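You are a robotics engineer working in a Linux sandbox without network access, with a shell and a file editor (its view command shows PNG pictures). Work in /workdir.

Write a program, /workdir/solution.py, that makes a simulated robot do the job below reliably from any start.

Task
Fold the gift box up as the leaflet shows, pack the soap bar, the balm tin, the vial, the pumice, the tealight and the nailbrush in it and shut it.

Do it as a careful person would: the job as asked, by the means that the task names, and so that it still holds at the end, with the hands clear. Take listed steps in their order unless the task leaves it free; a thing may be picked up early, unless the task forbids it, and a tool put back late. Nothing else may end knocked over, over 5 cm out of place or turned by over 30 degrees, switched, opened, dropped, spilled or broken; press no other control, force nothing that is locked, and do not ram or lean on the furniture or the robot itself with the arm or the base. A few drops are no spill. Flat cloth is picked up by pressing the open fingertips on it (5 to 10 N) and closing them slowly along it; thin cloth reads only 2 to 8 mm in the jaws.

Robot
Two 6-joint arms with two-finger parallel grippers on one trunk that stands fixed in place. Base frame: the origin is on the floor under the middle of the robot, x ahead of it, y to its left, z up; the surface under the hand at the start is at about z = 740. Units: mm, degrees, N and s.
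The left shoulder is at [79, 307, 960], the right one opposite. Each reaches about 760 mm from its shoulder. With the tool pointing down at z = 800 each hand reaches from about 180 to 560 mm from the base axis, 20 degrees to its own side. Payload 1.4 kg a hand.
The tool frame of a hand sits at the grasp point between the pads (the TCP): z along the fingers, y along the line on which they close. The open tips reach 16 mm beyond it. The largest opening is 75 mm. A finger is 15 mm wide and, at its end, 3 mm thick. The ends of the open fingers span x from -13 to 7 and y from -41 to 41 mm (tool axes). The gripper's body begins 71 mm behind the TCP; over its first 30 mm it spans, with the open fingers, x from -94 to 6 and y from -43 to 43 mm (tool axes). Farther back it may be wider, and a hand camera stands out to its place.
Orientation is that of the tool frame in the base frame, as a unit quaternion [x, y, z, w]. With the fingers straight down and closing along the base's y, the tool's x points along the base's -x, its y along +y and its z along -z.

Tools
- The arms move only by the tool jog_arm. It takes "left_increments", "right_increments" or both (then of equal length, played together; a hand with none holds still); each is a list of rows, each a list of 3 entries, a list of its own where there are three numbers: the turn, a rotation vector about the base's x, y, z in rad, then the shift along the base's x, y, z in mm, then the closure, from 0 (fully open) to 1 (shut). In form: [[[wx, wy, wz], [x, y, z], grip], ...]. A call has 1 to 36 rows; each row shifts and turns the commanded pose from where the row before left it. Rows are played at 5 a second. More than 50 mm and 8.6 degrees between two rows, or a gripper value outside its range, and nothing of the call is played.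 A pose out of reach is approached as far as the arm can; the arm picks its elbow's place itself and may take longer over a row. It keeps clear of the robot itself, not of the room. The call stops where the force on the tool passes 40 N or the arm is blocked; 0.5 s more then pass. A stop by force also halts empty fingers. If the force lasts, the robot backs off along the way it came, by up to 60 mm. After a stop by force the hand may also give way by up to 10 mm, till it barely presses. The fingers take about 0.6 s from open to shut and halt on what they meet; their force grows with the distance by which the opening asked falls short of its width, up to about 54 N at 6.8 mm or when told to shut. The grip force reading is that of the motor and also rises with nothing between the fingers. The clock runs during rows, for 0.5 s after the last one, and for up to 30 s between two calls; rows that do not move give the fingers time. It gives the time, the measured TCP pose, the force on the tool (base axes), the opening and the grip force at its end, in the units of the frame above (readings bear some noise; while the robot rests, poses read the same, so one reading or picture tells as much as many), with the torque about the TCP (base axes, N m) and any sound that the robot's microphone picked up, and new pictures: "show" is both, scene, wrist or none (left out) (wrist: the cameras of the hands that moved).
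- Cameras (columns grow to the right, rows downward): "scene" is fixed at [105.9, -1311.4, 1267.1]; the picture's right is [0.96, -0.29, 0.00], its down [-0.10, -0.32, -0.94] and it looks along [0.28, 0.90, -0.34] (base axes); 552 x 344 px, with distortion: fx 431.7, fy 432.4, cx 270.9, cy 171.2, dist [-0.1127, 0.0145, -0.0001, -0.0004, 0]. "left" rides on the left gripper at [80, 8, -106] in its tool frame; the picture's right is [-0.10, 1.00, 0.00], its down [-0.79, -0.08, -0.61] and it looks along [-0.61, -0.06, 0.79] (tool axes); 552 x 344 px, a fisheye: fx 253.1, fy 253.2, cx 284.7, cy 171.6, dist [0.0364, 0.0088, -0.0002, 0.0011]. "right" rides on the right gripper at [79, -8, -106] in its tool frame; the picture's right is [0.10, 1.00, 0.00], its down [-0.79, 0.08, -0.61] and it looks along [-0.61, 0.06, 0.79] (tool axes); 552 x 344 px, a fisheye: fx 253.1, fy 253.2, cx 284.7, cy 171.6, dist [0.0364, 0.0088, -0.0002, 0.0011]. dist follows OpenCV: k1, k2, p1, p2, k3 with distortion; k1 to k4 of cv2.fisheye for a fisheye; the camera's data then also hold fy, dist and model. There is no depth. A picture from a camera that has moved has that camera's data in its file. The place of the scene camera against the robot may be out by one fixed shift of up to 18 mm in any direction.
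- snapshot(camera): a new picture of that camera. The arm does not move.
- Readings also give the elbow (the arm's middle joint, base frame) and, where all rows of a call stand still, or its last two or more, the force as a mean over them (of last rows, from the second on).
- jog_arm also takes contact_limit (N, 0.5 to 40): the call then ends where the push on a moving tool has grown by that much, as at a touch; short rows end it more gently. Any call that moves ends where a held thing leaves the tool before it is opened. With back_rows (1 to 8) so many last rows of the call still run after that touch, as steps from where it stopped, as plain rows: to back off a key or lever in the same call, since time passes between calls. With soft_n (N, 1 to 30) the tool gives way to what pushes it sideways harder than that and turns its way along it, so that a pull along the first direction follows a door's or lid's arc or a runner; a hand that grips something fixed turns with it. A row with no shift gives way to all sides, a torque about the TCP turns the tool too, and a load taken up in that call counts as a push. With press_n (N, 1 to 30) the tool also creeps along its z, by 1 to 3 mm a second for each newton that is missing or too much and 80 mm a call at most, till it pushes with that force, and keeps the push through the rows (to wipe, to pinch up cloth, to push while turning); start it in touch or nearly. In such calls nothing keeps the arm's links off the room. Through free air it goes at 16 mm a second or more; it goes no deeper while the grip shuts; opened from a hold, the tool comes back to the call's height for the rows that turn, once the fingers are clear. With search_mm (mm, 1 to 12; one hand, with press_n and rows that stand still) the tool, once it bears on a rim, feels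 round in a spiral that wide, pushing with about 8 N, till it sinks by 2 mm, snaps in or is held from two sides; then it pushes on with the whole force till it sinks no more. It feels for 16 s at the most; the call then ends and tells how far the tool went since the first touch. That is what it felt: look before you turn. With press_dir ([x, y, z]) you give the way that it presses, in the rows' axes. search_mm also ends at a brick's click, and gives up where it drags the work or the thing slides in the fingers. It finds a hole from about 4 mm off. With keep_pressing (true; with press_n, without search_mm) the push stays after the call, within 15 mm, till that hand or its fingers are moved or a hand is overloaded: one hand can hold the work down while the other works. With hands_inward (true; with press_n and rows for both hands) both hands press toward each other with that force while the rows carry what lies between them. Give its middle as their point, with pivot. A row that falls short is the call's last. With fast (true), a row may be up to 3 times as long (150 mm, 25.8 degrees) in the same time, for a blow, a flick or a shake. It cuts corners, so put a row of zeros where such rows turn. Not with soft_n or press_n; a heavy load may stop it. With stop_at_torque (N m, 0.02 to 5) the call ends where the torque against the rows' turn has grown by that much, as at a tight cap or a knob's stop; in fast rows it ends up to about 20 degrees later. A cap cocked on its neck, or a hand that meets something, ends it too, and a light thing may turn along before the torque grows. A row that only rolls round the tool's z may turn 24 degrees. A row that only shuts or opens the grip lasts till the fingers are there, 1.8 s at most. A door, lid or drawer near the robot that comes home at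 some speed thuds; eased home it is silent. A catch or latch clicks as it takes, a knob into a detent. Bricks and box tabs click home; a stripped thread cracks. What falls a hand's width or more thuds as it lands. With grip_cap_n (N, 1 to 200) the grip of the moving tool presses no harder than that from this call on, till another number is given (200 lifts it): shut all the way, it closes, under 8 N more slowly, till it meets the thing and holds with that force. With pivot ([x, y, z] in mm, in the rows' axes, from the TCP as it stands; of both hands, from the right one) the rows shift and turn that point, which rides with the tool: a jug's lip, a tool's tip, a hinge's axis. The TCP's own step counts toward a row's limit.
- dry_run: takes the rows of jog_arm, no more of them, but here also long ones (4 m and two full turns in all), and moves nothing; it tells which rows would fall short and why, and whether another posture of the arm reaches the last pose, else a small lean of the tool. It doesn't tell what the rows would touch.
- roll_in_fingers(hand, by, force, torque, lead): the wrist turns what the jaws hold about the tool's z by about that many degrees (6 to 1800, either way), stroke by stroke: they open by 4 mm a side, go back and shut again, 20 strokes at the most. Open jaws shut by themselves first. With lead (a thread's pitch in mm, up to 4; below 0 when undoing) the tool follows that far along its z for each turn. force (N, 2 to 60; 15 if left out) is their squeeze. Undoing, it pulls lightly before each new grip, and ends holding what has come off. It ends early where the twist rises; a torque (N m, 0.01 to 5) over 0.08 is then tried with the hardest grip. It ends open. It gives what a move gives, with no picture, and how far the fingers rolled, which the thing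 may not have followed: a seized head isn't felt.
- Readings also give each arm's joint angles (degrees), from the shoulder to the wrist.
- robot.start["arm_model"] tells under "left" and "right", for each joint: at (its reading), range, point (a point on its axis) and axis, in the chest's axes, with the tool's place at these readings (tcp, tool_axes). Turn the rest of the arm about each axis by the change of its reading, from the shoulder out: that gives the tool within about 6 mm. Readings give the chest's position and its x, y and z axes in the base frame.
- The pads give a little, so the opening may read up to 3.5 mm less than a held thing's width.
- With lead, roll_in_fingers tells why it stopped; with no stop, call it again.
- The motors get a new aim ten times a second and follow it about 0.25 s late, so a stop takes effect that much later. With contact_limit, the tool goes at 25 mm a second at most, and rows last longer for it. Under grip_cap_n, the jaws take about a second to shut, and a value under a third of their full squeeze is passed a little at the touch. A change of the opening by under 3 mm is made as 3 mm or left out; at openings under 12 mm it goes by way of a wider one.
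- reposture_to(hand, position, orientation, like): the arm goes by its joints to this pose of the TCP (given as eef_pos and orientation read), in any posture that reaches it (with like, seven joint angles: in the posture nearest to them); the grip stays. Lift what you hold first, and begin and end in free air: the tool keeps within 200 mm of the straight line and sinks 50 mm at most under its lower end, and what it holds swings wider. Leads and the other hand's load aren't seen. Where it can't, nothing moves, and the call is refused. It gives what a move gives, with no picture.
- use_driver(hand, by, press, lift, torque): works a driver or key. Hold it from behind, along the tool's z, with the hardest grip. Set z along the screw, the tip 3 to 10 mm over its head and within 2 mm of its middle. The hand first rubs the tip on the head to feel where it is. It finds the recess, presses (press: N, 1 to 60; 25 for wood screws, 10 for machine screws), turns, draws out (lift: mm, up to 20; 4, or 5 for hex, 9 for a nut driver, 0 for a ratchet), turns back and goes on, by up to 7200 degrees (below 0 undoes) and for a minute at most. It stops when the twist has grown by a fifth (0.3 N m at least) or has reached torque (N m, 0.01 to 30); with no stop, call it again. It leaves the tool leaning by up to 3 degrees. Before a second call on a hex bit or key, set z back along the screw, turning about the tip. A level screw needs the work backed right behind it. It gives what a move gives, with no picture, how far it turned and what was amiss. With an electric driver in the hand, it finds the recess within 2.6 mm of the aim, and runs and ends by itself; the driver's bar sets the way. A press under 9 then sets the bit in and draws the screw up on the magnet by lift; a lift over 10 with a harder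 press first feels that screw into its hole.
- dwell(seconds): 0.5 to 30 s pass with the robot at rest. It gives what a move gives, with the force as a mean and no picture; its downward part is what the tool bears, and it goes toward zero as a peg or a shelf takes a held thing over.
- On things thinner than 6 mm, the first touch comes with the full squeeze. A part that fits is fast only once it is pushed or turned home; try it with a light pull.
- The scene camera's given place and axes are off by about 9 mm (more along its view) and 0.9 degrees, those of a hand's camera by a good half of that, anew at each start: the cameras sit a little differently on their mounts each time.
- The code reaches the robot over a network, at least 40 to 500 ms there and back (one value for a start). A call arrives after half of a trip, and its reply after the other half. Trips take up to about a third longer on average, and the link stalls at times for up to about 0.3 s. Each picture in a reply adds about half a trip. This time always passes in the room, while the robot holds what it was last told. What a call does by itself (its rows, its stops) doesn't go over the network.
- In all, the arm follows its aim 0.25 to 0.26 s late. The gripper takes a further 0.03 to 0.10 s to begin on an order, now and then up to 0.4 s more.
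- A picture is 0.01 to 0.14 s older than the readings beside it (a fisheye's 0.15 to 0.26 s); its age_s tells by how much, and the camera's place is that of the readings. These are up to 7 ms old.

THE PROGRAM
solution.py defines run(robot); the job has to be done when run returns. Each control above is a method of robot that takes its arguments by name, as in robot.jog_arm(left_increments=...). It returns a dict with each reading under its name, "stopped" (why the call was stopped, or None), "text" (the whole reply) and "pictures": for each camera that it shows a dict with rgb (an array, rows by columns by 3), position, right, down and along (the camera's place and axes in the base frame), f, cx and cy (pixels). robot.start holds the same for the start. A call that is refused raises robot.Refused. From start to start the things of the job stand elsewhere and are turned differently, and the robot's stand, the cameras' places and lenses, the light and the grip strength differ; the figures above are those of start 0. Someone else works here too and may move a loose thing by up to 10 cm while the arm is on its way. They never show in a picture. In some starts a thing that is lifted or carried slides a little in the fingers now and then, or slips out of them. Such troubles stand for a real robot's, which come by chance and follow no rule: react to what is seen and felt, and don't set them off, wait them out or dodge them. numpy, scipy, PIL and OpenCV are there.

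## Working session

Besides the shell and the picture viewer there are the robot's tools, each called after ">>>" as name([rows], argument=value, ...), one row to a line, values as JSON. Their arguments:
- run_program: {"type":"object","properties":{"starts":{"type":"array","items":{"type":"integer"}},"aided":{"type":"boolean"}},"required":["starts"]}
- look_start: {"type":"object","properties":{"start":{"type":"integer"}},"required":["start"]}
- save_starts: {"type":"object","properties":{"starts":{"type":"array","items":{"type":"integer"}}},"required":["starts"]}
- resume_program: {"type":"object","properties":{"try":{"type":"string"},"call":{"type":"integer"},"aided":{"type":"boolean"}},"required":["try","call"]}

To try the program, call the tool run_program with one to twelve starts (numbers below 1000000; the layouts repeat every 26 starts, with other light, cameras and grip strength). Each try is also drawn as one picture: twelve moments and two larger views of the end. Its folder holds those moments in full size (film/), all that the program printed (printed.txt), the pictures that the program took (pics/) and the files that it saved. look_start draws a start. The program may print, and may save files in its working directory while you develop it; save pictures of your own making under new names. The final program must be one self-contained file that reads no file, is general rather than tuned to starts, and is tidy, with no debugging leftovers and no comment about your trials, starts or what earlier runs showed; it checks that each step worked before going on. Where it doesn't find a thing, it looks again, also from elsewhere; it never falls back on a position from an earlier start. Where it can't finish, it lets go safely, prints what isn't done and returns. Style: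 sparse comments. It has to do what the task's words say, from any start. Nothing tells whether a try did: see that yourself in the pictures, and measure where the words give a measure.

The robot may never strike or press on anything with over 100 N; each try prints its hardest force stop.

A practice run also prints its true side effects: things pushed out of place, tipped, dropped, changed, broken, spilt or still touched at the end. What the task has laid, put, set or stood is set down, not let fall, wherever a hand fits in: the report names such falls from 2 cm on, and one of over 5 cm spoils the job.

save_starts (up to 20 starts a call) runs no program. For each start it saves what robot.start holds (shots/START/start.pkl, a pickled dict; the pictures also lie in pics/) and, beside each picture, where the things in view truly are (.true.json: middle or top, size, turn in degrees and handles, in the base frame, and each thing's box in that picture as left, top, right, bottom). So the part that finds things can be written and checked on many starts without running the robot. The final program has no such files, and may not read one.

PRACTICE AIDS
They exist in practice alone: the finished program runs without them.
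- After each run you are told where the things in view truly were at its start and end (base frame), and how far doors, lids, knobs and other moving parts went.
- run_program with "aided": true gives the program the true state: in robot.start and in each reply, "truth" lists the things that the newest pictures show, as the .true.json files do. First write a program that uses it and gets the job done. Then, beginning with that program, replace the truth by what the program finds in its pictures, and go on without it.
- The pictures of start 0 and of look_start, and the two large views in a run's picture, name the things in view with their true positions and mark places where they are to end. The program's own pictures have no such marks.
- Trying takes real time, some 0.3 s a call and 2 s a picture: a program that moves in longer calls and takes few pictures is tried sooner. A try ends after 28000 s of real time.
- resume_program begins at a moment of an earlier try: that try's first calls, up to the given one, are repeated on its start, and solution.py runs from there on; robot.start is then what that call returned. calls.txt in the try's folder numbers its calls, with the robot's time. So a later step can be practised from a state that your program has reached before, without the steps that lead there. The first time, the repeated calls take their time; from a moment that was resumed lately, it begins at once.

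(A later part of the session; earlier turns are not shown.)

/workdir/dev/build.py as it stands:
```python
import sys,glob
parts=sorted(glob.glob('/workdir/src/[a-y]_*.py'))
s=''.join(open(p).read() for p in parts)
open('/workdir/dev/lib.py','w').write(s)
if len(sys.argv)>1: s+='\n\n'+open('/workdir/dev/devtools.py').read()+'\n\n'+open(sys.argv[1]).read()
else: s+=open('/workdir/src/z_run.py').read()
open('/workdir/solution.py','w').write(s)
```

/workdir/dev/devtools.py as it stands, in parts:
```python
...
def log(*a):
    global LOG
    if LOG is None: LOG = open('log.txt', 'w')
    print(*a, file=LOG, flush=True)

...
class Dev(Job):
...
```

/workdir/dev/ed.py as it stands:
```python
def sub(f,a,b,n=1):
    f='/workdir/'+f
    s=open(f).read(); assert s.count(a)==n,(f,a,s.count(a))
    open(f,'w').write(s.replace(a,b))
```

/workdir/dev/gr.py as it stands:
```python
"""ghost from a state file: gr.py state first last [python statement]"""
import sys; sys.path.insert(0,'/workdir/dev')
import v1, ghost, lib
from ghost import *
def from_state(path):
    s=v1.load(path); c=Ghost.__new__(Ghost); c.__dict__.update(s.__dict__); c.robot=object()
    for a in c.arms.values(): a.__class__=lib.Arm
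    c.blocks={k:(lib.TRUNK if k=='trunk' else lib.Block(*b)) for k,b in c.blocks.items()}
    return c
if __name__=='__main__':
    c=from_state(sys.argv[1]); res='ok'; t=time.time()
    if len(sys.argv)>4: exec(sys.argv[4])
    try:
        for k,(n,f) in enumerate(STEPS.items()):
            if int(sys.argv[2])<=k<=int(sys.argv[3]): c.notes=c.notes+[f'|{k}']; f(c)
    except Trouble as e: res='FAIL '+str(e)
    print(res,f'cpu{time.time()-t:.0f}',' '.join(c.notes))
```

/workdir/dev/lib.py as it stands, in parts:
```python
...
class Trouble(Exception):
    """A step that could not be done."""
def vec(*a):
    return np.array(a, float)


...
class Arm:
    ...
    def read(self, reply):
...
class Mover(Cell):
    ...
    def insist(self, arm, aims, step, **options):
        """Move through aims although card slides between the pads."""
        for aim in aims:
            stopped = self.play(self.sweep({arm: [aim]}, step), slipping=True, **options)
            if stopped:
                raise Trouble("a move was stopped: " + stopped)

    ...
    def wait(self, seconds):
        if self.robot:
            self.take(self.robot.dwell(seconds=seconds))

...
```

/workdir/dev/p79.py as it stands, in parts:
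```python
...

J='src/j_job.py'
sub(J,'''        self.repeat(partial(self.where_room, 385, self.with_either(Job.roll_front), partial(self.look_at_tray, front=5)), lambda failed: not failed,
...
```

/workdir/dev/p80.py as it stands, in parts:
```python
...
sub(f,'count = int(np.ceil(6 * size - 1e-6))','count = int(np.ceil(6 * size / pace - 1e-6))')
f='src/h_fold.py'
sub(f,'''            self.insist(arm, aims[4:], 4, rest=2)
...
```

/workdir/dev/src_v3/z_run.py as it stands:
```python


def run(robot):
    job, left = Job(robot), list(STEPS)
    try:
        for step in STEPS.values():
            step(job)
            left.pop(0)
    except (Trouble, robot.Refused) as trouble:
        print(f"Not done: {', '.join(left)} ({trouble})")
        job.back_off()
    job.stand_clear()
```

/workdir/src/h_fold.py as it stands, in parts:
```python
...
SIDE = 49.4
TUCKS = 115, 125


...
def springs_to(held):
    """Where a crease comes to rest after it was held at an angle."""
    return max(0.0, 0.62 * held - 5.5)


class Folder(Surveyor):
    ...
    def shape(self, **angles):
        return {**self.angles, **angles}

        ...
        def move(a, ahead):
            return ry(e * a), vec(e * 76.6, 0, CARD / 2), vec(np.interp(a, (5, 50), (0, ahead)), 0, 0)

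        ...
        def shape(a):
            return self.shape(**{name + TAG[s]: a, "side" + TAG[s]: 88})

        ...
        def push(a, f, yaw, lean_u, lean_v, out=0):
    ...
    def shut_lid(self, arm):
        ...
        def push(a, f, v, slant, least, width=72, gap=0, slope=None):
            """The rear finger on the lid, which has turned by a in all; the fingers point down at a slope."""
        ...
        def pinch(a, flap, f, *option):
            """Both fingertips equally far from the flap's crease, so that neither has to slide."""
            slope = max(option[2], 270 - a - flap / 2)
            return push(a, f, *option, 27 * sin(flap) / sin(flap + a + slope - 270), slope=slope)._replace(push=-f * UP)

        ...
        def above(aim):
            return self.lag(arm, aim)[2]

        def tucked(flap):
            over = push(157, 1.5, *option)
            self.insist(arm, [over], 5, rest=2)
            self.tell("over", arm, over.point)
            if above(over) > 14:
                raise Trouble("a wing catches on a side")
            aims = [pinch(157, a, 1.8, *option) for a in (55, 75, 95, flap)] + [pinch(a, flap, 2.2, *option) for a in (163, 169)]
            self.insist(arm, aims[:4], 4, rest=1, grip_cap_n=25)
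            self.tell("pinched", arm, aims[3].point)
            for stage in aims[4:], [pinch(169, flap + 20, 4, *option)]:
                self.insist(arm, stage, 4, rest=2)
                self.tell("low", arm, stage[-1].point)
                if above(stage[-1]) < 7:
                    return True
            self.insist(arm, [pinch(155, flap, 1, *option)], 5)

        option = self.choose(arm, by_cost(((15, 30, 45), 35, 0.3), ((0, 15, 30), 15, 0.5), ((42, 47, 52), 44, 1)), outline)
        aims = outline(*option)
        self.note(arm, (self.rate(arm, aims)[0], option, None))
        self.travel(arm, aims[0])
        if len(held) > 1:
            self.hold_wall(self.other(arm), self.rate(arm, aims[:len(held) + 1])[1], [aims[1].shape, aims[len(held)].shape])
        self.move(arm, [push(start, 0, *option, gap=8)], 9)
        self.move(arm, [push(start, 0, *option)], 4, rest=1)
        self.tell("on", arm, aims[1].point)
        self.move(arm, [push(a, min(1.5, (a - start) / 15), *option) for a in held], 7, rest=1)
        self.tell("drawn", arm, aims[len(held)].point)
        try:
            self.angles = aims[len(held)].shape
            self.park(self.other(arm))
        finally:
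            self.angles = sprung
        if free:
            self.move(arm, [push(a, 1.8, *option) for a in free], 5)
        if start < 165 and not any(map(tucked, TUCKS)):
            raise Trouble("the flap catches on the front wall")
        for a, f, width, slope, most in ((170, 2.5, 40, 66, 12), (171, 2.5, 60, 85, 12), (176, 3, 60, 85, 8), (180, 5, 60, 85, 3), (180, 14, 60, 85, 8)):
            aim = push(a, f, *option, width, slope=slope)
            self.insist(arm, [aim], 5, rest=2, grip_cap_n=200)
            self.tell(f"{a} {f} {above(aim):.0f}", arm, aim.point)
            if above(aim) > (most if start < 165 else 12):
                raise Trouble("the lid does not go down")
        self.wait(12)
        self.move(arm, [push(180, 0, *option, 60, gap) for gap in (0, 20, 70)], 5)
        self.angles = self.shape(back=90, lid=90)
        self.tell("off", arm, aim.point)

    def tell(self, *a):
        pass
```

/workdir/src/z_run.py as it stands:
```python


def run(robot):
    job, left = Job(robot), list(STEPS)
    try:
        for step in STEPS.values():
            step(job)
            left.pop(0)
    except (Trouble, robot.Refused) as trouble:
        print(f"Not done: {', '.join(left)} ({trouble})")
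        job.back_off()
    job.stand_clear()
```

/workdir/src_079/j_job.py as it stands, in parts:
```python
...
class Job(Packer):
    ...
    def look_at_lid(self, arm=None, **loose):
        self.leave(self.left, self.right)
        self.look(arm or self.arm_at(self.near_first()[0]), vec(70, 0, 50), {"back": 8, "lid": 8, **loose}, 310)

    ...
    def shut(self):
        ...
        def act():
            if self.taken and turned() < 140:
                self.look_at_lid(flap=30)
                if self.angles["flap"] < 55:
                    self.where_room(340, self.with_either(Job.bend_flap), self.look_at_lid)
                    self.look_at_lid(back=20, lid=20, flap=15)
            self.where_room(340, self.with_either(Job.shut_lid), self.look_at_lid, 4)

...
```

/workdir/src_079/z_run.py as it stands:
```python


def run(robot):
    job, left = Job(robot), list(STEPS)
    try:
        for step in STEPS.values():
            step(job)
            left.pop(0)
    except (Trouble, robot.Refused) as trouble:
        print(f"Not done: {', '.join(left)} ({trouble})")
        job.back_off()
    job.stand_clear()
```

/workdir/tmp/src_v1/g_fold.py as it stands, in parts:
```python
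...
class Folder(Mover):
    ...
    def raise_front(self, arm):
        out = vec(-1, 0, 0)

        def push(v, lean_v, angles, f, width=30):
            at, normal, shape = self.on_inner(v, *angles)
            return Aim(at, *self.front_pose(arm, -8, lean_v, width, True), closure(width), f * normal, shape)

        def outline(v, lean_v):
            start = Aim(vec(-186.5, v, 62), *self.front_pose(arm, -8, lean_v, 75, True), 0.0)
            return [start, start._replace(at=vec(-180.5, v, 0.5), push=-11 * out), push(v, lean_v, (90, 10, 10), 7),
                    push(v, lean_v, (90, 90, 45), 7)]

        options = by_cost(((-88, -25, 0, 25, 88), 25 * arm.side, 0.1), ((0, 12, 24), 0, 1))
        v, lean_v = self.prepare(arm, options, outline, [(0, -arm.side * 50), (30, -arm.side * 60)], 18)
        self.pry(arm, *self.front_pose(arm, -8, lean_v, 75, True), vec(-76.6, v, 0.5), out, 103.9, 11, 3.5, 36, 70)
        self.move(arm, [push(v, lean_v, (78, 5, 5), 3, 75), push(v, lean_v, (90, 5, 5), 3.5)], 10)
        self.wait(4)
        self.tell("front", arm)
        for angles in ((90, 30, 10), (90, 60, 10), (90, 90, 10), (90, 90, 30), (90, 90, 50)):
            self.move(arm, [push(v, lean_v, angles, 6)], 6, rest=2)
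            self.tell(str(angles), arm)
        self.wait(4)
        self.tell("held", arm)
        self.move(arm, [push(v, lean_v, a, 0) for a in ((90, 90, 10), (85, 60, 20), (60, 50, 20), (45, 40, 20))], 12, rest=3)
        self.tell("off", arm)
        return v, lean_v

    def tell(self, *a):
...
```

```bash
cd /workdir; cat src/c_box.py src/d_see.py
```

```text
# ---------------------------------------------------------------- the box
# Box frame: origin on the table under the middle of the floor, u toward the lid, v to the left.

CARD = 3.0


def mirrored(half):
    return half + [(u, -v) for u, v in half[::-1]]


def make_panels():
    """name: (parent, point on the crease, axis that folds it up, outline when flat)."""
    panels = {
        "floor": (None, (0, 0), (1, 0), mirrored([(-76.6, 106.4), (76.6, 106.4)])),
        "front": ("floor", (-76.6, 0), (0, 1), mirrored([(-125.7, 108.3), (-76.6, 108.3)])),
        "top": ("front", (-125.7, 0), (0, 1), mirrored([(-132.4, 104), (-125.7, 104)])),
        "inner": ("top", (-132.4, 0), (0, 1), mirrored(
            [(-180.5, 41), (-183.4, 43), (-183.4, 74), (-180.5, 76), (-180.5, 101.2), (-132.4, 104)])),
        "back": ("floor", (76.6, 0), (0, -1), mirrored([(76.6, 106.4), (126, 106.4)])),
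        "lid": ("back", (126, 0), (0, -1), mirrored([(126, 101.7), (269.5, 101.7)])),
        "flap": ("lid", (269.5, 0), (0, -1), mirrored([(269.5, 97.2), (310.7, 85)])),
    }
    for s, tag in ((1, "L"), (-1, "R")):
        for name, parent, point, axis, outline in (
            ("side", "floor", (0, 106.4), (s, 0), [(-73.2, 106.4), (-73.2, 155.8), (73.2, 155.8), (73.2, 106.4)]),
            ("fear", "side" + tag, (-73.2, 0), (0, 1),
             [(-133.6, 109.7), (-133.6, 144), (-113.7, 153.9), (-73.2, 153.9), (-73.2, 109.7)]),
            ("bear", "side" + tag, (73.2, 0), (0, -1),
             [(73.2, 109.7), (73.2, 153.8), (111, 153.8), (131, 143.7), (131, 109.7)]),
            ("wing", "lid", (0, 101.7), (s, 0),
             [(133.5, 101.7), (134.3, 107.4), (140.4, 118.7), (152.1, 128.6), (165.7, 136.7), (179, 142.9),
              (247.8, 142.9), (263.6, 101.7)]),
        ):
            panels[name + tag] = (parent, (point[0], s * point[1]), axis, [(u, s * v) for u, v in outline][::s])
    return {n: (p, vec(*pt, CARD / 2), vec(*ax, 0), np.array(o, float)) for n, (p, pt, ax, o) in panels.items()}


PANELS = make_panels()
CREASES = list(PANELS)[1:]
FLAT = dict.fromkeys(CREASES, 0.0)


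def fold_frames(angles):
    """For each panel the (R, t) that takes its flat place to its folded one."""
    return frames_at(*(angles[name] for name in CREASES))


@lru_cache(maxsize=256)
def frames_at(*angles):
    frames = {"floor": (np.eye(3), np.zeros(3))}
    for name, angle in zip(CREASES, angles):
        parent, point, axis, _ = PANELS[name]
        (R, t), Q = frames[parent], turn(axis, angle)
        frames[name] = R @ Q, t + R @ (point - Q @ point)
    return frames


def on_panel(angles, name, u, v, w=CARD / 2):
    R, t = fold_frames(angles)[name]
    return R @ vec(u, v, w) + t


def hull_lines(outline):
    hull = cv2.convexHull(outline.astype(np.float32))[:, 0].astype(float)
    along = unit(np.roll(hull, -1, 0) - hull)
    out = np.c_[along[:, 1], -along[:, 0]]
    return out, (hull * out).sum(1)


HULLS = {name: hull_lines(panel[3]) for name, panel in PANELS.items()}


def outside(name, uv):
    """How far flat points lie outside a panel's hull."""
    out, reach = HULLS[name]
    return (uv @ out.T - reach).max(-1)


# ---------------------------------------------------------------- seeing the box


def make_rim():
    """Points along the card's cut edges: panel, flat place, outward direction."""
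    rim = []
    for name, (_, _, _, outline) in PANELS.items():
        centre = outline.mean(0)
        for a, b in zip(outline, np.roll(outline, -1, 0)):
            length = np.linalg.norm(b - a)
            if length < 8:
                continue
            out = vec(a[1] - b[1], b[0] - a[0]) / length
            out *= np.sign(out @ (a - centre))
            for t in np.linspace(3 / length, 1 - 3 / length, max(2, int(length / 5))):
                p = a + t * (b - a)
                joined = any(outside(n, p + 0.5 * out) < 0 for n in PANELS if n != name)
                rim.append((list(PANELS).index(name), *p, *out, joined))
    return np.array(rim)


RIM = make_rim()


def hits(frames, eye, rays):
    """Distance along each ray to each panel (inf where it passes)."""
    far = np.full((len(PANELS), len(rays)), np.inf)
    for k, name in enumerate(PANELS):
        R, t = frames[name]
        o, d = (eye - t) @ R, rays @ R
        s = (CARD / 2 - o[2]) / np.where(np.abs(d[:, 2]) < 1e-6, 1e-6, d[:, 2])
        ok = (s > 0) & (outside(name, o[:2] + s[:, None] * d[:, :2]) < 0.5)
        far[k, ok] = s[ok]
    return far


def tints(rgb):
    level = rgb.mean(-1) + 20
    r, g, b = np.moveaxis(rgb, -1, 0)
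    return (r - g) / level, (b - g) / level


def is_card(rgb):
    red, blue = tints(rgb)
    lit = rgb.max(-1) > np.where(red > 0.12, 55, 105)
    return (red > 0.012) & (red < 0.5) & (blue > -0.3 * red - 0.035) & (blue < red + 0.03) & lit


def is_table(rgb):
    red, blue = tints(rgb)
    return (blue - red > 0.13) & (red < -0.04) & (rgb.max(-1) > 60)


def is_ground(rgb):
    """Anything that is neither card nor the dark robot."""
    return is_table(rgb) | ((rgb.max(-1) > 150) & ~is_card(rgb))


def white_balance(data):
    """Gains that make the gripper's body, at the foot of a hand picture, grey."""
    body = np.asarray(data["rgb"])[305:335, 200:370].reshape(-1, 3).mean(0)
    return body.mean() / body


def develop(data, balance):
    """A picture in true hues, with the table at one brightness and clipped colours made good."""
    raw = np.asarray(data["rgb"]).astype(np.float32)
    full_r, full_g, full_b = np.moveaxis(cv2.blur(raw, (3, 3)) > 250, -1, 0)
    r, g, b = np.moveaxis(raw * balance, -1, 0)
    g = np.where(full_g & full_b & ~full_r, np.maximum(g, 1.2 * r), g)
    b = np.where(full_b, np.maximum(b, np.where(full_r, 1.0, 1.1) * g), b)
    table = is_table(np.stack([r, g, b], -1))
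    level = np.median(g[table]) if table.sum() > 2000 else 170
    r = np.where(full_r, np.maximum(r, (1.05 if level > 195 else 1.0) * g), r)
    return Picture(data, (np.stack([r, g, b], -1) * 170 / level).astype(np.float32), 255 * balance * 170 / level)


def make_borders():
    borders = {}
    for name, (_, _, _, outline) in PANELS.items():
        legs = zip(outline, np.roll(outline, -1, 0))
        flat = np.concatenate([np.linspace(a, b, 1 + int(np.linalg.norm(b - a) / 35), endpoint=False) for a, b in legs])
        borders[name] = np.c_[flat, np.full(len(flat), CARD / 2)]
    return borders


BORDERS = make_borders()


def card_votes(pic):
    """A quarter-size picture: 1 on card, -1 where there is none."""
    smooth = cv2.GaussianBlur(pic.rgb, (0, 0), 1.0)
    return cv2.resize(is_card(smooth) - is_ground(smooth).astype(np.float32), None, fx=0.25, fy=0.25, interpolation=cv2.INTER_AREA)


def silhouette(pic, eye, axes, angles):
    frames, mask = fold_frames(angles), np.zeros((int(pic.size[1]) // 4, int(pic.size[0]) // 4), np.uint8)
    P = [flat @ frames[name][0].T + frames[name][1] for name, flat in BORDERS.items()]
    uv = np.rint(((pic.pixels((np.concatenate(P) - eye) @ axes) + 0.5) / 4 - 0.5) * 16).astype(np.int32)
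    for part in np.split(uv, np.cumsum([len(p) for p in P])[:-1]):
        cv2.fillPoly(mask, [part], 1, shift=4)
    return mask


def climb(score, x, spread, strides=(1, 0.5, 0.25, 0.12)):
    """Pattern search for the best score, in strides that are parts of each value's spread."""
    best = score(x)
    for stride in strides:
        for _ in range(8):
            before = best
            for step in np.diag(spread * stride):
                for y in (x + step, x - step):
                    if (value := score(y)) > best:
                        best, x = value, y
            if best == before:
                break
    return best, x


def best_step(profile, allowed, s):
    """Where along each profile the allowed fall is steepest, and how steep."""
    fall = profile[:, 4:-8] - profile[:, 8:-4]
    j = np.where(allowed, fall, 0).argmax(1)
    i, k = np.arange(len(j)), np.clip(j, 1, fall.shape[1] - 2)
    a, b, c = fall[i, k - 1], fall[i, k], fall[i, k + 1]
    part = np.clip(0.5 * (a - c) / np.minimum(a - 2 * b + c, -1e-6), -1, 1)
    return s[6:-6][k] + 0.5 * part, np.where(allowed[i, j] & (j == k), b, 0)


def rim_points(frames, chosen, face=0.0):
    R = np.array([frames[n][0] for n in PANELS])[chosen[:, 0].astype(int)]
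    t = np.array([frames[n][1] for n in PANELS])[chosen[:, 0].astype(int)]
    flat = np.c_[chosen[:, 1:3], CARD / 2 + face + np.zeros(len(chosen))]
    return np.einsum("nij,nj->ni", R, flat) + t, R


def find_rim(pic, eye, axes, angles, reach):
    """Match the box's outline against the table; eye and axes are the camera's, in the box frame."""
    frames = fold_frames(angles)
    P, R = rim_points(frames, RIM)
    out = np.einsum("nij,nj->ni", R[:, :, :2], RIM[:, 3:5])
    along = np.cross(R[:, :, 2], out)
    away = unit(np.cross(along, P - eye))
    away *= np.sign((away * out).sum(1) + 1e-9)[:, None]
    face = CARD / 2 * np.sign((away * R[:, :, 2]).sum(1))
    P = P + face[:, None] * R[:, :, 2]
    dist = np.linalg.norm(P - eye, axis=1)
    uv = pic.pixels((P - eye) @ axes)
    clear = np.isinf(hits(frames, eye, unit(P + away * (1 + 0.008 * dist[:, None]) - eye)).min(0))
    keep = clear & pic.holds(uv) & (((P - eye) @ axes)[:, 2] > 10)
    P, uv, along, away = P[keep], uv[keep], along[keep], away[keep]
    t = unit(pic.pixels((P + along - eye) @ axes) - uv)
    n = np.c_[-t[:, 1], t[:, 0]]
    n *= np.sign(((pic.pixels((P + away - eye) @ axes) - uv) * n).sum(1))[:, None]
    s = np.arange(-reach - 3, reach + 3.01, 0.5)
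    line = uv[:, None] + s[:, None] * n[:, None]
    rgb = np.stack([sum(sample(pic.rgb[..., c], line + k * t[:, None]) for k in (-1, 1)) / 2 for c in range(3)], -1)
    table, card = is_table(rgb[:, 12:]), is_card(rgb[:, :-12])
    shift, steep = best_step(rgb[..., 0] - 0.7 * rgb[..., 2], card & table, s)
    other = best_step(rgb @ (1, -1.5, 0.5), card & is_ground(rgb[:, 12:]) & ~table, s)
    shift, steep = np.where(steep > 8, shift, other[0]), np.maximum(steep, other[1])
    found = uv + shift[:, None] * n
    good = (steep > 8) & pic.holds(found)
    backed = (is_card(rgb) | is_ground(rgb))[:, [0, -1]].all(1)
    return RIM[keep][good], face[keep][good], found[good], n[good], RIM[keep][backed, 0]


def fit_box(pic, eye, axes, cover, angles, loose):
    """Fit the camera's pose in the box frame (prior covariance cover) and the loose creases (name: spread)."""
    names = list(loose)
    prior = np.zeros((6 + len(names),) * 2)
    prior[:6, :6] = np.linalg.inv(cover)
    prior[6:, 6:] = np.diag([loose[n] ** -2.0 for n in names])
    x, info = np.zeros(len(prior)), prior

    def state(x):
        return eye + x[3:6], spin(x[:3]) @ axes, {**angles, **{n: angles[n] + d for n, d in zip(names, x[6:])}}

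    spread = np.sqrt(np.trace(cover[3:, 3:])) * pic.f[0] / np.linalg.norm(eye) + 5 * np.sqrt(np.trace(cover[:3, :3]))
    reach = float(np.clip(1.5 * spread + max([0, *loose.values()]), 6, 45))
    for reach in [round(reach * 0.6 ** k) for k in range(6) if reach * 0.6 ** k > 3.5] + [3, 3]:
        rim, face, found, n, tried = find_rim(pic, *state(x), reach)
        if len(rim) < 10:
            return None

        def miss(x):
            e, A, a = state(x)
            return ((pic.pixels((rim_points(fold_frames(a), rim, face)[0] - e) @ A) - found) * n).sum(1)

        J = slopes(miss, x)
        for _ in range(3):
            r = miss(x)
            w = 1 / (1 + (6 * r / reach) ** 2) / (reach / 3) ** 2
            info = J.T @ (w[:, None] * J) + prior
            x = x - np.linalg.solve(info, J.T @ (w * r) + prior @ x)
    close = np.abs(miss(x)) < 1.2
    after = np.linalg.inv(info)
    return dict(x=x[:6], cover=after[:6, :6], angles=state(x)[2], count=close.sum(), share=close.sum() / len(tried),
                spread=dict(zip(names, np.sqrt(np.diag(after)[6:]))), state=state(x), found=found[close],
                seen={name: int((rim[close, 0] == k).sum()) for k, name in enumerate(PANELS)})


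def make_finger_rim():
    """Outline of an open finger as its own camera sees it: place, direction, way out in the picture."""
    rim = []
    for s in (1, -1):
        for a, b, count, out in (((7, 40.6, 14), (7, 45.8, -14), 9, (s, 0)), ((7, 50.3, -24), (7, 63.1, -55), 8, (s, 0)),
                                 ((7, 38.4, 14.5), (7, 38.9, 14.5), 2, (0, -1)), ((3, 38.3, 16), (-6, 38.3, 16), 3, (-s, 0)),
                                 ((-11, 38.65, 13), (-40, 40.5, -17), 8, (-s, 0))):
            a, b = vec(*a) * (1, s, 1), vec(*b) * (1, s, 1)
            rim += [np.r_[a + t * (b - a), unit(b - a), out] for t in np.linspace(0, 1, count)]
    return np.array(rim)


FINGER_RIM = make_finger_rim()


def fit_fingers(pic, arm):
    """How the hand's camera sits, from the open fingers: (values, information) or None."""
    def pixels(x, P):
        p, R = arm.camera_on_tool(x)
        return pic.pixels((P - p) @ R)

    P, bright = FINGER_RIM[:, :3], pic.rgb.max(-1)
    x, prior = np.zeros(6), np.diag(ARM_SPREAD[14:] ** -2.0)
    for reach in (16, 10, 6, 3, 3, 2):
        uv = pixels(x, P)
        t = unit(pixels(x, P + FINGER_RIM[:, 3:6]) - uv)
        n = np.c_[-t[:, 1], t[:, 0]]
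        n *= np.sign((n * FINGER_RIM[:, 6:]).sum(1))[:, None]
        s = np.arange(-reach - 3, reach + 3.01, 0.5)
        v = sample(bright, uv[:, None] + s[:, None] * n[:, None])
        shift, steep = best_step(-v, (v[:, :-12] < 125) & (v[:, 12:] > v[:, :-12] + 35), s)
        good = steep > 15
        found = uv + shift[:, None] * n

        def miss(x):
            return ((pixels(x, P) - found) * n).sum(1)[good]

        J = slopes(miss, x)
        for _ in range(4):
            r = miss(x)
            w = 1 / (1 + (4 * r / reach) ** 2) / (reach / 3) ** 2
            info = J.T @ (w[:, None] * J)
            x = x - np.linalg.solve(info + prior, J.T @ (w * r) + prior @ x)
    return (x, info + prior) if (np.abs(miss(x)) < 1).sum() > 40 else None
```

```bash
cd /workdir; cat > dev/e80.py <<'EOF'
FROM='/workdir/runs/079_start350/08.state'
TUCKS=(70,125)
def before(c):
    n=[0]; orig=Dev.carry
    def carry(self,arm,name,take,put,size):
        n[0]+=1
        if n[0]==2: put=put._replace(at=vec(32,-3,3)); log('FORCED onto the pumice')
        return orig(self,arm,name,take,put,size)
    Dev.carry=carry
EOF
python dev/build.py dev/e80.py
```

```text
(no output)
```

>>> resume_program(try="079_start350", call=397, aided=true)

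```text
start 350: the program ran to its end; ended at 1548 s after 275 calls; force stops 0; side effects: none; picture: runs/080_start350/film.png
truly, at the start (base frame, mm): gift box middle [364.0, -45.0, 741.0], turned -79.0 degrees; soap bar middle [463.0, 321.0, 757.0], turned 134.0 degrees; gift box inside top [366.0, -44.0, 743.0], turned -79.0 degrees; balm tin middle [399.0, 266.0, 757.0], turned 120.0 degrees; vial middle [334.0, 211.0, 757.0], turned 127.0 degrees; pumice middle [417.0, -379.0, 757.0], turned 95.0 degrees; tealight middle [500.0, -360.0, 756.0], turned 103.0 degrees; nailbrush middle [583.0, -342.0, 757.0], turned 109.0 degrees; gift box left side middle [339.0, 84.0, 741.0], turned to 0.0 degrees (shut 90.0, open 0.0); gift box right side middle [389.0, -173.0, 741.0], turned to 0.0 degrees (shut 90.0, open 0.0); gift box right front ear middle [289.0, -193.0, 741.0], turned to -0.0 degrees (shut 90.0, open 0.0); gift box left front ear middle [238.0, 64.0, 741.0], turned to -0.0 degrees (shut 90.0, open 0.0); gift box left back ear middle [437.0, 103.0, 741.0], turned to 0.0 degrees (shut 90.0, open 0.0); gift box front wall middle [265.0, -64.0, 741.0], turned to -0.0 degrees (shut 90.0, open 0.0); gift box right back ear middle [488.0, -154.0, 741.0], turned to 0.0 degrees (shut 90.0, open 0.0); gift box wall top middle [237.0, -70.0, 741.0], turned to -0.0 degrees (shut 90.0, open 0.0)
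truly, at the end (base frame, mm): gift box middle [270.0, 7.0, 741.0], turned -104.0 degrees; soap bar middle [243.0, 20.0, 752.0], turned 165.0 degrees; gift box inside top [271.0, 6.0, 743.0], turned -104.0 degrees; balm tin middle [319.0, 57.0, 752.0], turned -164.0 degrees; vial middle [259.0, 68.0, 752.0], turned 166.0 degrees; pumice middle [299.0, -3.0, 752.0], turned -15.0 degrees; tealight middle [215.0, -47.0, 751.0], turned 177.0 degrees; nailbrush middle [274.0, -61.0, 752.0], turned 168.0 degrees; soap board middle [399.0, 266.0, 744.0], turned 130.0 degrees; gift box right lid wing middle [316.0, -112.0, 849.0], turned to 85.6 degrees (shut 90.0, open 0.0); gift box left lid wing middle [367.0, 88.0, 849.0], turned to 86.2 degrees (shut 90.0, open 0.0); brush board middle [501.0, -360.0, 744.0], turned 103.0 degrees; yellow t-shirt middle [492.0, 531.0, 773.0], its own corners (two of the hem, then the upper outer ends) [[507.0, 575.0, 741.0], [512.0, 520.0, 741.0], [511.0, 432.0, 741.0], [441.0, 576.0, 741.0]], the middle of its top edge [490.0, 501.0, 797.0], 19% lying open; gift box left side middle [296.0, 110.0, 766.0], turned to 88.9 degrees (shut 90.0, open 0.0); gift box lid flap middle [328.0, -8.0, 927.0], turned to 58.9 degrees (shut 90.0, open 0.0); gift box right back ear middle [321.0, -89.0, 766.0], turned to 90.6 degrees (shut 90.0, open 0.0)
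truly, parts that move: gift box left side turns from 90 (shut) to 0 (open) degrees: 0 at the start, 0 to 155.8 on the way, 88.9 at the end; gift box right side turns from 90 (shut) to 0 (open) degrees: 0 at the start, 0 to 158.2 on the way, 89 at the end; gift box right front ear turns from 90 (shut) to 0 (open) degrees: -0 at the start, -69.3 to 146.6 on the way, 89.6 at the end; gift box left front ear turns from 90 (shut) to 0 (open) degrees: -0 at the start, -61.1 to 146.7 on the way, 89.6 at the end; gift box left back ear turns from 90 (shut) to 0 (open) degrees: 0 at the start, -61.1 to 154.1 on the way, 91.1 at the end; gift box front wall turns from 90 (shut) to 0 (open) degrees: -0 at the start, -0 to 90.5 on the way, 89.5 at the end; gift box right back ear turns from 90 (shut) to 0 (open) degrees: 0 at the start, -69.3 to 154.7 on the way, 90.6 at the end; gift box wall top turns from 90 (shut) to 0 (open) degrees: -0 at the start, -0 to 98.1 on the way, 81.6 at the end
  c450 TROUBLE something is in the way of the tealight
  c592 TROUBLE the lid does not go down
  c643 TROUBLE a wing catches on a side
  c656 TROUBLE the left hand has no room for its next move
  c662 TROUBLE the left hand has no room for its next move
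  c668 TROUBLE the left hand has no room for its next move
FAILED at 10 Trouble('the left hand has no room for its next move')
9:c568t1326
```

```bash
cd /workdir; cut -c1-220 runs/080_start350/log.txt | grep -v '^ spotted'
```

```text
===== 9 pack the things
 plan right [34, 0, 3] None 12
around pumice t980 c409 r tip[97,-382,8] lag[-0,1,-0] P[0.2,-0.1,-0.4] w59.6 
gripped t984 c410 r tip[97,-382,7] lag[-0,1,-1] P[0.1,-0.1,-0.6] w35.5 
lifted t986 c411 r tip[97,-382,82] lag[-0,1,-1] P[-0.1,0.0,0.4] w35.5 
down t1003 c418 r tip[31,-3,0] lag[-4,-3,-3] P[0.2,0.2,-1.1] w35.5 back=31 top=82
 saw 424 right 337,-2,-2 d6.9,-3.8,-0.5 n107 0.92 back=34±1.2(31) lid=10±1.7
 plan right [-34, -56, 3] None 12
FORCED onto the pumice
around tealight t1035 c435 r tip[182,-362,8] lag[-1,0,0] P[0.0,0.2,-0.2] w61.4 lid=14
gripped t1038 c436 r tip[183,-363,8] lag[1,-0,0] P[-0.3,0.2,-1.0] w37.0 
lifted t1041 c437 r tip[167,-360,79] lag[-2,0,-4] P[0.1,0.2,0.0] w37.0 
down t1053 c442 r tip[30,-5,19] lag[-2,-2,16] P[0.9,1.2,-8.0] w37.0 
down t1070 c449 r tip[180,-362,9] lag[-3,0,1] P[0.4,0.3,-2.1] w37.0 box[331.0,2.0,-1.0] 
TROUBLE something is in the way of the tealight t1071 c450 
 saw 456 right 337,-2,-2 d6.4,-4.3,-0.6 n104 0.77 back=34±1.3(31) lid=10±3.3
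 plan right [-34, -56, 3] None 12
around tealight t1106 c466 r tip[180,-361,8] lag[0,-0,0] P[0.2,0.2,-0.8] w62.2 
gripped t1109 c467 r tip[181,-361,8] lag[2,-1,0] P[-0.0,0.4,-1.0] w37.0 
lifted t1112 c468 r tip[164,-359,80] lag[-3,0,-3] P[0.1,0.3,-0.1] w37.0 
down t1124 c473 r tip[-38,-60,0] lag[-4,-4,-3] P[-0.2,0.1,0.6] w37.0 
 saw 479 right 338,-1,-2 d6.5,-4.5,-0.6 n114 0.83 back=35±1.2(31) lid=11±3.6(14)
 plan right [28, -56, 3] None 11
around nailbrush t1156 c490 r tip[272,-343,10] lag[1,-0,2] P[0.1,0.2,-0.1] w52.2 box[331.0,3.0,-1.0] 
gripped t1160 c491 r tip[271,-344,9] lag[0,-1,1] P[-0.3,0.3,0.1] w27.8 
lifted t1163 c492 r tip[233,-342,82] lag[2,-2,-1] P[-0.7,0.4,1.1] w27.8 
down t1175 c498 r tip[22,-63,0] lag[-6,-7,-3] P[0.6,0.5,-1.7] w27.8 
 saw 504 right 337,-2,-1 d7.2,-3.9,-0.4 n103 0.91 back=34±1.2(32) lid=10±1.7
 plan left [-23, 56, 3] None 12
around vial t1205 c513 l tip[4,210,7] lag[-0,-0,-1] P[0.1,0.1,-0.0] w54.0 box[330.0,2.0,-1.0] 
gripped t1208 c514 l tip[2,210,6] lag[-2,-0,-2] P[-0.3,0.3,2.6] w29.6 
lifted t1211 c515 l tip[2,209,83] lag[-1,-1,-0] P[0.0,0.2,0.6] w29.6 
down t1219 c518 l tip[-25,58,0] lag[-2,2,-3] P[0.0,0.1,0.2] w29.6 
 saw 524 left 338,1,-2 d7.8,-0.5,-0.5 n124 0.78 back=34±1.3(32) lid=10±1.7
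 plan left [39, 56, 3] None 10
around balm tin t1250 c534 l tip[66,266,9] lag[-0,0,1] P[0.2,-0.2,-0.7] w64.8 
gripped t1254 c535 l tip[64,266,7] lag[-2,1,-1] P[0.0,-0.1,0.6] w39.6 
lifted t1257 c536 l tip[65,266,82] lag[-1,1,-1] P[-0.0,-0.1,0.5] w39.6 
down t1270 c541 l tip[34,60,1] lag[-4,4,-2] P[0.2,0.3,-0.5] w39.2 
 saw 547 left 338,2,-2 d8.5,-0.3,-0.5 n124 0.76 back=34±1.4(32) lid=9±3.4
 plan left [-29, 0, 3] None 12
around soap bar t1300 c557 l tip[127,321,7] lag[-1,-0,-1] P[-0.0,0.0,0.1] w59.9 
gripped t1304 c558 l tip[127,320,6] lag[-1,-0,-2] P[-0.1,-0.0,-0.3] w35.5 
lifted t1306 c559 l tip[128,320,82] lag[-0,-0,-1] P[0.2,-0.3,0.1] w35.5 
down t1316 c562 l tip[-31,4,0] lag[-2,4,-3] P[-0.2,0.0,0.2] w35.5 
 saw 568 left 338,2,-1 d8.3,0.1,-0.5 n128 0.79 back=34±1.3(32) lid=9±1.8
CHECKPOINT 09 call 568
cpu 37 angles front=89 top=90 inner=90 back=34 lid=9 flap=82 sideL=89 fearL=90 bearL=90 wingL=87 sideR=89 fearR=90 bearR=90 wingR=87
===== 10 shut the lid
 plan right [30, 15, 42] None 20
 plan left [0, -60, 55, 33] None 15
hold front t1345 c573 l tip[-72,60,37] lag[1,-0,2] P[0.4,-1.7,-1.6] w8.9 inner=98
on t1350 c576 r tip[225,-33,125] lag[0,-3,-1] P[-0.5,0.2,-0.1] w72.2 
drawn t1357 c577 r tip[38,-37,172] lag[-7,-7,-19] P[-0.8,0.1,0.6] w72.2 lid=26
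over t1373 c582 r tip[-33,-33,98] lag[-3,-3,-0] P[-0.1,0.4,-1.8] w72.2 box[325.0,0.0,-3.0] lid=65
pinched t1379 c586 r tip[-33,-33,96] lag[-3,-3,-2] P[0.0,0.4,-0.7] w44.8 lid=69
low t1382 c588 r tip[-42,-33,74] lag[-5,-3,-0] P[1.5,0.1,-2.5] w44.8 flap=72 lid=78
170 2.5 1 t1384 c589 r tip[-44,-33,73] lag[-6,-3,1] P[2.0,0.0,-4.3] w40.3 box[327.0,1.0,-3.0] 
171 2.5 -2 t1386 c590 r tip[-40,-33,68] lag[-2,-3,-2] P[-0.6,0.3,-1.3] w60.3 flap=64 lid=81
176 3 2 t1387 c591 r tip[-41,-33,63] lag[-1,-3,2] P[0.0,0.1,-3.4] w60.3 flap=53 lid=83
180 5 5 t1389 c592 r tip[-42,-33,58] lag[-2,-3,5] P[0.9,0.2,-7.5] w60.3 flap=36 lid=86
TROUBLE the lid does not go down t1389 c592 
 saw 599 left 338,2,-1 d6.3,2.1,1.5 n190 0.66 back=34±1.7 lid=9±2.1(49)
 saw 602 left 338,2,-1 d6.3,2.1,1.5 n189 0.51 back=34±2.3(50) lid=9±3.1(49)
 saw 605 left 338,2,-1 d6.3,2.1,1.5 n106 0.51 back=34±2.6 lid=9±2.1(49)
 saw 621 left 341,8,-3 d9.4,7.5,0.3 n185 0.65 back=78±1.8 lid=17±2.2(49)
 saw 624 left 341,8,-3 d9.4,7.5,0.3 n276 0.67 back=78±1.9 lid=17±2.4(49) flap=82±3.6(59)
 saw 627 left 341,8,-3 d9.4,7.5,0.3 n123 0.62 back=78±2.5 lid=17±3.0(49) flap=82±3.9(59)
 saw 630 left 341,-2,-3 d9.0,-1.9,0.2 n246 0.66 back=77±2.1 lid=18±2.7(49) flap=82±2.6(59)
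 plan right [30, 15, 42] None 24
 plan left [0, -60, 55, 33] None 15
hold front t1474 c634 l tip[-73,60,35] lag[1,0,1] P[0.6,-1.7,-1.8] w8.9 box[332.0,0.0,-3.0] flap=59 lid=49
on t1478 c637 r tip[77,-33,192] lag[-2,-3,-2] P[0.8,0.3,-0.7] w72.2 box[332.0,0.0,-2.0] 
drawn t1480 c638 r tip[42,-32,187] lag[-2,-2,-4] P[0.6,0.4,-0.3] w72.2 lid=54
over t1496 c643 r tip[-8,-29,116] lag[22,1,18] P[-3.0,0.8,-5.7] w72.2 box[286.0,8.0,-11.0] lid=59 bearR=104 back=67
TROUBLE a wing catches on a side t1496 c643 
 saw 649 right 341,-2,-3 d71.0,-8.9,11.2 n135 0.37 back=77±1.0(51) lid=18±1.1(50)
 saw 652 right 273,4,-14 d3.2,-2.5,-0.5 n130 0.65 back=76±1.9(51) lid=20±2.4(50)
 saw 656 left 279,10,-15 d8.9,3.1,-0.8 n260 0.78 back=62±1.1 lid=38±1.3(50) flap=81±2.6(59)
 plan left [-20, -10] None 0
TROUBLE the left hand has no room for its next move t1520 c656 box[270.0,7.0,-14.0] lid=50
 saw 659 left 279,6,-15 d9.2,-1.4,-0.6 n274 0.78 back=53±0.7(51) lid=48±0.8(50)
 saw 662 left 280,6,-14 d9.7,-1.2,-0.4 n314 0.80 back=50±0.6(51) lid=52±0.6(50) flap=57±0.9(59)
 plan left [-20, 5] None 1
TROUBLE the left hand has no room for its next move t1530 c662 back=51
 saw 665 left 279,6,-15 d9.3,-1.1,-0.5 n403 0.96 back=49±0.5 lid=52±0.5(50)
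 saw 668 left 279,6,-15 d9.3,-1.0,-0.5 n401 0.95 back=50±0.5 lid=52±0.6(50) flap=59±1.1(59)
 plan left [-20, 5] None 1
TROUBLE the left hand has no room for its next move t1538 c668 
 saw 671 left 276,7,-15 d5.6,-0.0,-0.7 n280 0.85 back=50±1.0 lid=51±1.1(50)
Traceback (most recent call last):
  File "solution.py", line 2461, in run
    STEPS[names[k]](c); dump(c, f'{k:02d}')
    ~~~~~~~~~~~~~~~^^^
  File "solution.py", line 2301, in shut
    self.repeat(act, lambda failed: turned() > 170 and not failed, partial(self.look_at_lid, back=35, lid=35), 5)
    ~~~~~~~~~~~^^^^^^^^^^^^^^^^^^^^^^^^^^^^^^^^^^^^^^^^^^^^^^^^^^^^^^^^^^^^^^^^^^^^^^^^^^^^^^^^^^^^^^^^^^^^^^^^^^
  File "solution.py", line 2206, in repeat
    raise trouble or Trouble("it did not come out as it should")
  File "solution.py", line 2191, in attempt
    act()
    ~~~^^
  File "solution.py", line 2299, in act
    self.where_room(340, self.with_either(Job.shut_lid), self.look_at_lid, 4)
    ~~~~~~~~~~~~~~~^^^^^^^^^^^^^^^^^^^^^^^^^^^^^^^^^^^^^^^^^^^^^^^^^^^^^^^^^^
  File "solution.py", line 2226, in where_room
    step, moved = self.make_room(x, steps, enough, slack)
                  ~~~~~~~~~~~~~~^^^^^^^^^^^^^^^^^^^^^^^^^
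  File "solution.py", line 1671, in make_room
    self.slide_box(self.box_way(box))
    ~~~~~~~~~~~~~~^^^^^^^^^^^^^^^^^^^
  File "solution.py", line 1642, in slide_box
    self.hold_sides(arms, by_cost(((-20, 0), 0, 0.5), ((-40, -25, -10, 5), -10, 1)), lambda: moves[1::2])
    ~~~~~~~~~~~~~~~^^^^^^^^^^^^^^^^^^^^^^^^^^^^^^^^^^^^^^^^^^^^^^^^^^^^^^^^^^^^^^^^^^^^^^^^^^^^^^^^^^^^^^
  File "solution.py", line 1617, in hold_sides
    self.need(arms[0], best[0])
    ~~~~~~~~~^^^^^^^^^^^^^^^^^^
  File "solution.py", line 888, in need
    raise Trouble(f"the {arm.name} hand has no room for its next move")
<run_path>.Trouble: the left hand has no room for its next move
```

View /workdir/runs/080_start350/film.png

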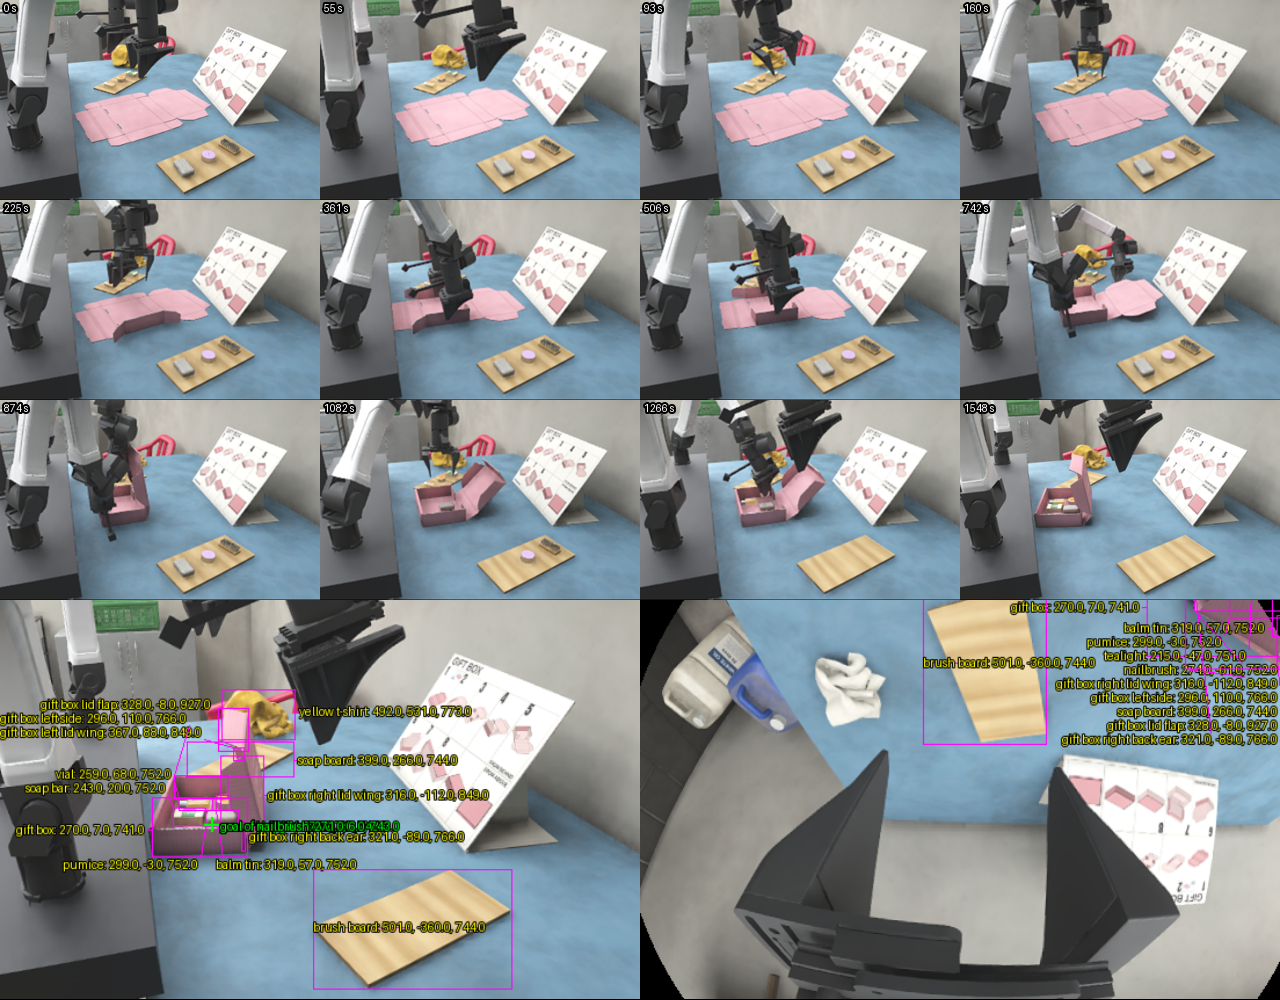

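```bash
cd /workdir/dev; cat > p81.py <<'EOF'
from ed import sub
f='src/h_fold.py'
sub(f,'TUCKS = 115, 125\n','TUCKS = 130, 140, 150\n')
sub(f,'[pinch(169, flap + 20, 4, *option)]','[pinch(169, flap + 15, 4, *option)]')
sub(f,'''            self.insist(arm, [pinch(155, flap, 1, *option)], 5)

''','''            self.insist(arm, [pinch(155, flap, 1, *option)], 5)

        def pressed_home():
            """A flap that has gone down outside the wall holds the lid up."""
            self.insist(arm, [push(170, 2.5, *option, 40, slope=66)], 5, rest=2, grip_cap_n=200)
            lags = []
            for a, f in (171, 2.5), (176, 3), (180, 5), (180, 14):
                aim = push(a, f, *option, 60)
                self.insist(arm, [aim], 5, rest=2)
                lags.append(above(aim))
                self.tell(f"{a} {f} {above(aim):.0f}", arm, aim.point)
                if lags[-1] > min(12, lags[0] + 3) and start < 165:
                    return False
            return True

''')
s=open('/workdir/'+f).read()
a=s.index('        if free:\n'); b=s.index('        self.wait(12)')
s=s[:a]+'''        if start < 165:
            self.angles = self.shape(back=springs_to(90), lid=springs_to(80))
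            self.move(arm, [push(a, 1.8, *option) for a in free or [157]], 5)
        if not any((start >= 165 or tucked(flap)) and pressed_home() for flap in TUCKS):
            raise Trouble("the flap catches on the front wall")
'''+s[b:]
s=s.replace('''        self.tell("off", arm, aim.point)

    def tell''','''        self.tell("off", arm)

    def tell''')
open('/workdir/'+f,'w').write(s)
sub('src/j_job.py','partial(self.look_at_lid, back=35, lid=35), 5)','partial(self.look_at_lid, back=35, lid=35, flap=15), 5)')
sub('src/j_job.py','''                self.look_at_lid(flap=30)
''','''                self.look_at_lid(back=15, lid=15, flap=25)
''')
EOF
python p81.py; cd ..; cat > dev/e81.py <<'EOF'
FROM='/workdir/runs/080_start350/09.state'
TUCKS=(70,135,150)
EOF
python dev/build.py dev/e81.py; OMP_NUM_THREADS=1 python dev/gr.py runs/080_start350/09.state 10 10
```

```text
ok cpu3 |10 r20 l15
```

>>> resume_program(try="080_start350", call=568, aided=true)

```text
start 350: the program ran to its end; ended at 1524 s after 94 calls; force stops 0; side effects: none; picture: runs/081_start350/film.png
truly, at the start (base frame, mm): gift box middle [364.0, -45.0, 741.0], turned -79.0 degrees; soap bar middle [463.0, 321.0, 757.0], turned 134.0 degrees; gift box inside top [366.0, -44.0, 743.0], turned -79.0 degrees; balm tin middle [399.0, 266.0, 757.0], turned 120.0 degrees; vial middle [334.0, 211.0, 757.0], turned 127.0 degrees; pumice middle [417.0, -379.0, 757.0], turned 95.0 degrees; tealight middle [500.0, -360.0, 756.0], turned 103.0 degrees; nailbrush middle [583.0, -342.0, 757.0], turned 109.0 degrees; gift box left side middle [339.0, 84.0, 741.0], turned to 0.0 degrees (shut 90.0, open 0.0); gift box right side middle [389.0, -173.0, 741.0], turned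 to 0.0 degrees (shut 90.0, open 0.0); gift box right front ear middle [289.0, -193.0, 741.0], turned to -0.0 degrees (shut 90.0, open 0.0); gift box left front ear middle [238.0, 64.0, 741.0], turned to -0.0 degrees (shut 90.0, open 0.0); gift box left back ear middle [437.0, 103.0, 741.0], turned to 0.0 degrees (shut 90.0, open 0.0); gift box front wall middle [265.0, -64.0, 741.0], turned to -0.0 degrees (shut 90.0, open 0.0); gift box right back ear middle [488.0, -154.0, 741.0], turned to 0.0 degrees (shut 90.0, open 0.0); gift box wall top middle [237.0, -70.0, 741.0], turned to -0.0 degrees (shut 90.0, open 0.0)
truly, at the end (base frame, mm): gift box middle [293.0, -1.0, 741.0], turned -78.0 degrees; soap bar middle [258.0, -2.0, 752.0], turned -168.0 degrees; gift box inside top [294.0, 0.0, 743.0], turned -78.0 degrees; balm tin middle [311.0, 66.0, 752.0], turned -138.0 degrees; vial middle [251.0, 50.0, 752.0], turned -168.0 degrees; pumice middle [324.0, 4.0, 752.0], turned 12.0 degrees; tealight middle [259.0, -75.0, 751.0], turned -155.0 degrees; nailbrush middle [318.0, -63.0, 752.0], turned -166.0 degrees; gift box left lid wing middle [348.0, 116.0, 851.0], turned to 85.9 degrees (shut 90.0, open 0.0); soap board middle [399.0, 266.0, 744.0], turned 130.0 degrees; brush board middle [501.0, -360.0, 744.0], turned 103.0 degrees; gift box right lid wing middle [390.0, -86.0, 851.0], turned to 85.3 degrees (shut 90.0, open 0.0); yellow t-shirt middle [492.0, 531.0, 773.0], its own corners (two of the hem, then the upper outer ends) [[507.0, 575.0, 741.0], [512.0, 520.0, 741.0], [511.0, 432.0, 741.0], [441.0, 576.0, 741.0]], the middle of its top edge [490.0, 501.0, 797.0], 19% lying open; gift box lid flap middle [357.0, 13.0, 925.0], turned to 70.8 degrees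 (shut 90.0, open 0.0); gift box left side middle [271.0, 104.0, 766.0], turned to 88.8 degrees (shut 90.0, open 0.0); gift box left back ear middle [348.0, 92.0, 767.0], turned to 91.1 degrees (shut 90.0, open 0.0)
truly, parts that move: gift box left side turns from 90 (shut) to 0 (open) degrees: 0 at the start, 0 to 88.9 on the way, 88.8 at the end; gift box right side turns from 90 (shut) to 0 (open) degrees: 0 at the start, 0 to 88.9 on the way, 88.8 at the end; gift box right front ear turns from 90 (shut) to 0 (open) degrees: -0 at the start, -0 to 89.8 on the way, 89.6 at the end; gift box left front ear turns from 90 (shut) to 0 (open) degrees: -0 at the start, -0 to 89.6 on the way, 89.6 at the end; gift box left back ear turns from 90 (shut) to 0 (open) degrees: 0 at the start, 0 to 110.1 on the way, 91.1 at the end; gift box front wall turns from 90 (shut) to 0 (open) degrees: -0 at the start, -0 to 90 on the way, 89.5 at the end; gift box right back ear turns from 90 (shut) to 0 (open) degrees: 0 at the start, 0 to 90.6 on the way, 90.6 at the end; gift box wall top turns from 90 (shut) to 0 (open) degrees: -0 at the start, -0 to 82.7 on the way, 82.1 at the end
  c611 TROUBLE the flap catches on the front wall
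  c634 TROUBLE a wing catches on a side
  c644 TROUBLE the left hand has no room for its next move
  c652 TROUBLE the left hand has no room for its next move
  c658 TROUBLE the left hand has no room for its next move
FAILED at 10 Trouble('the left hand has no room for its next move')
```

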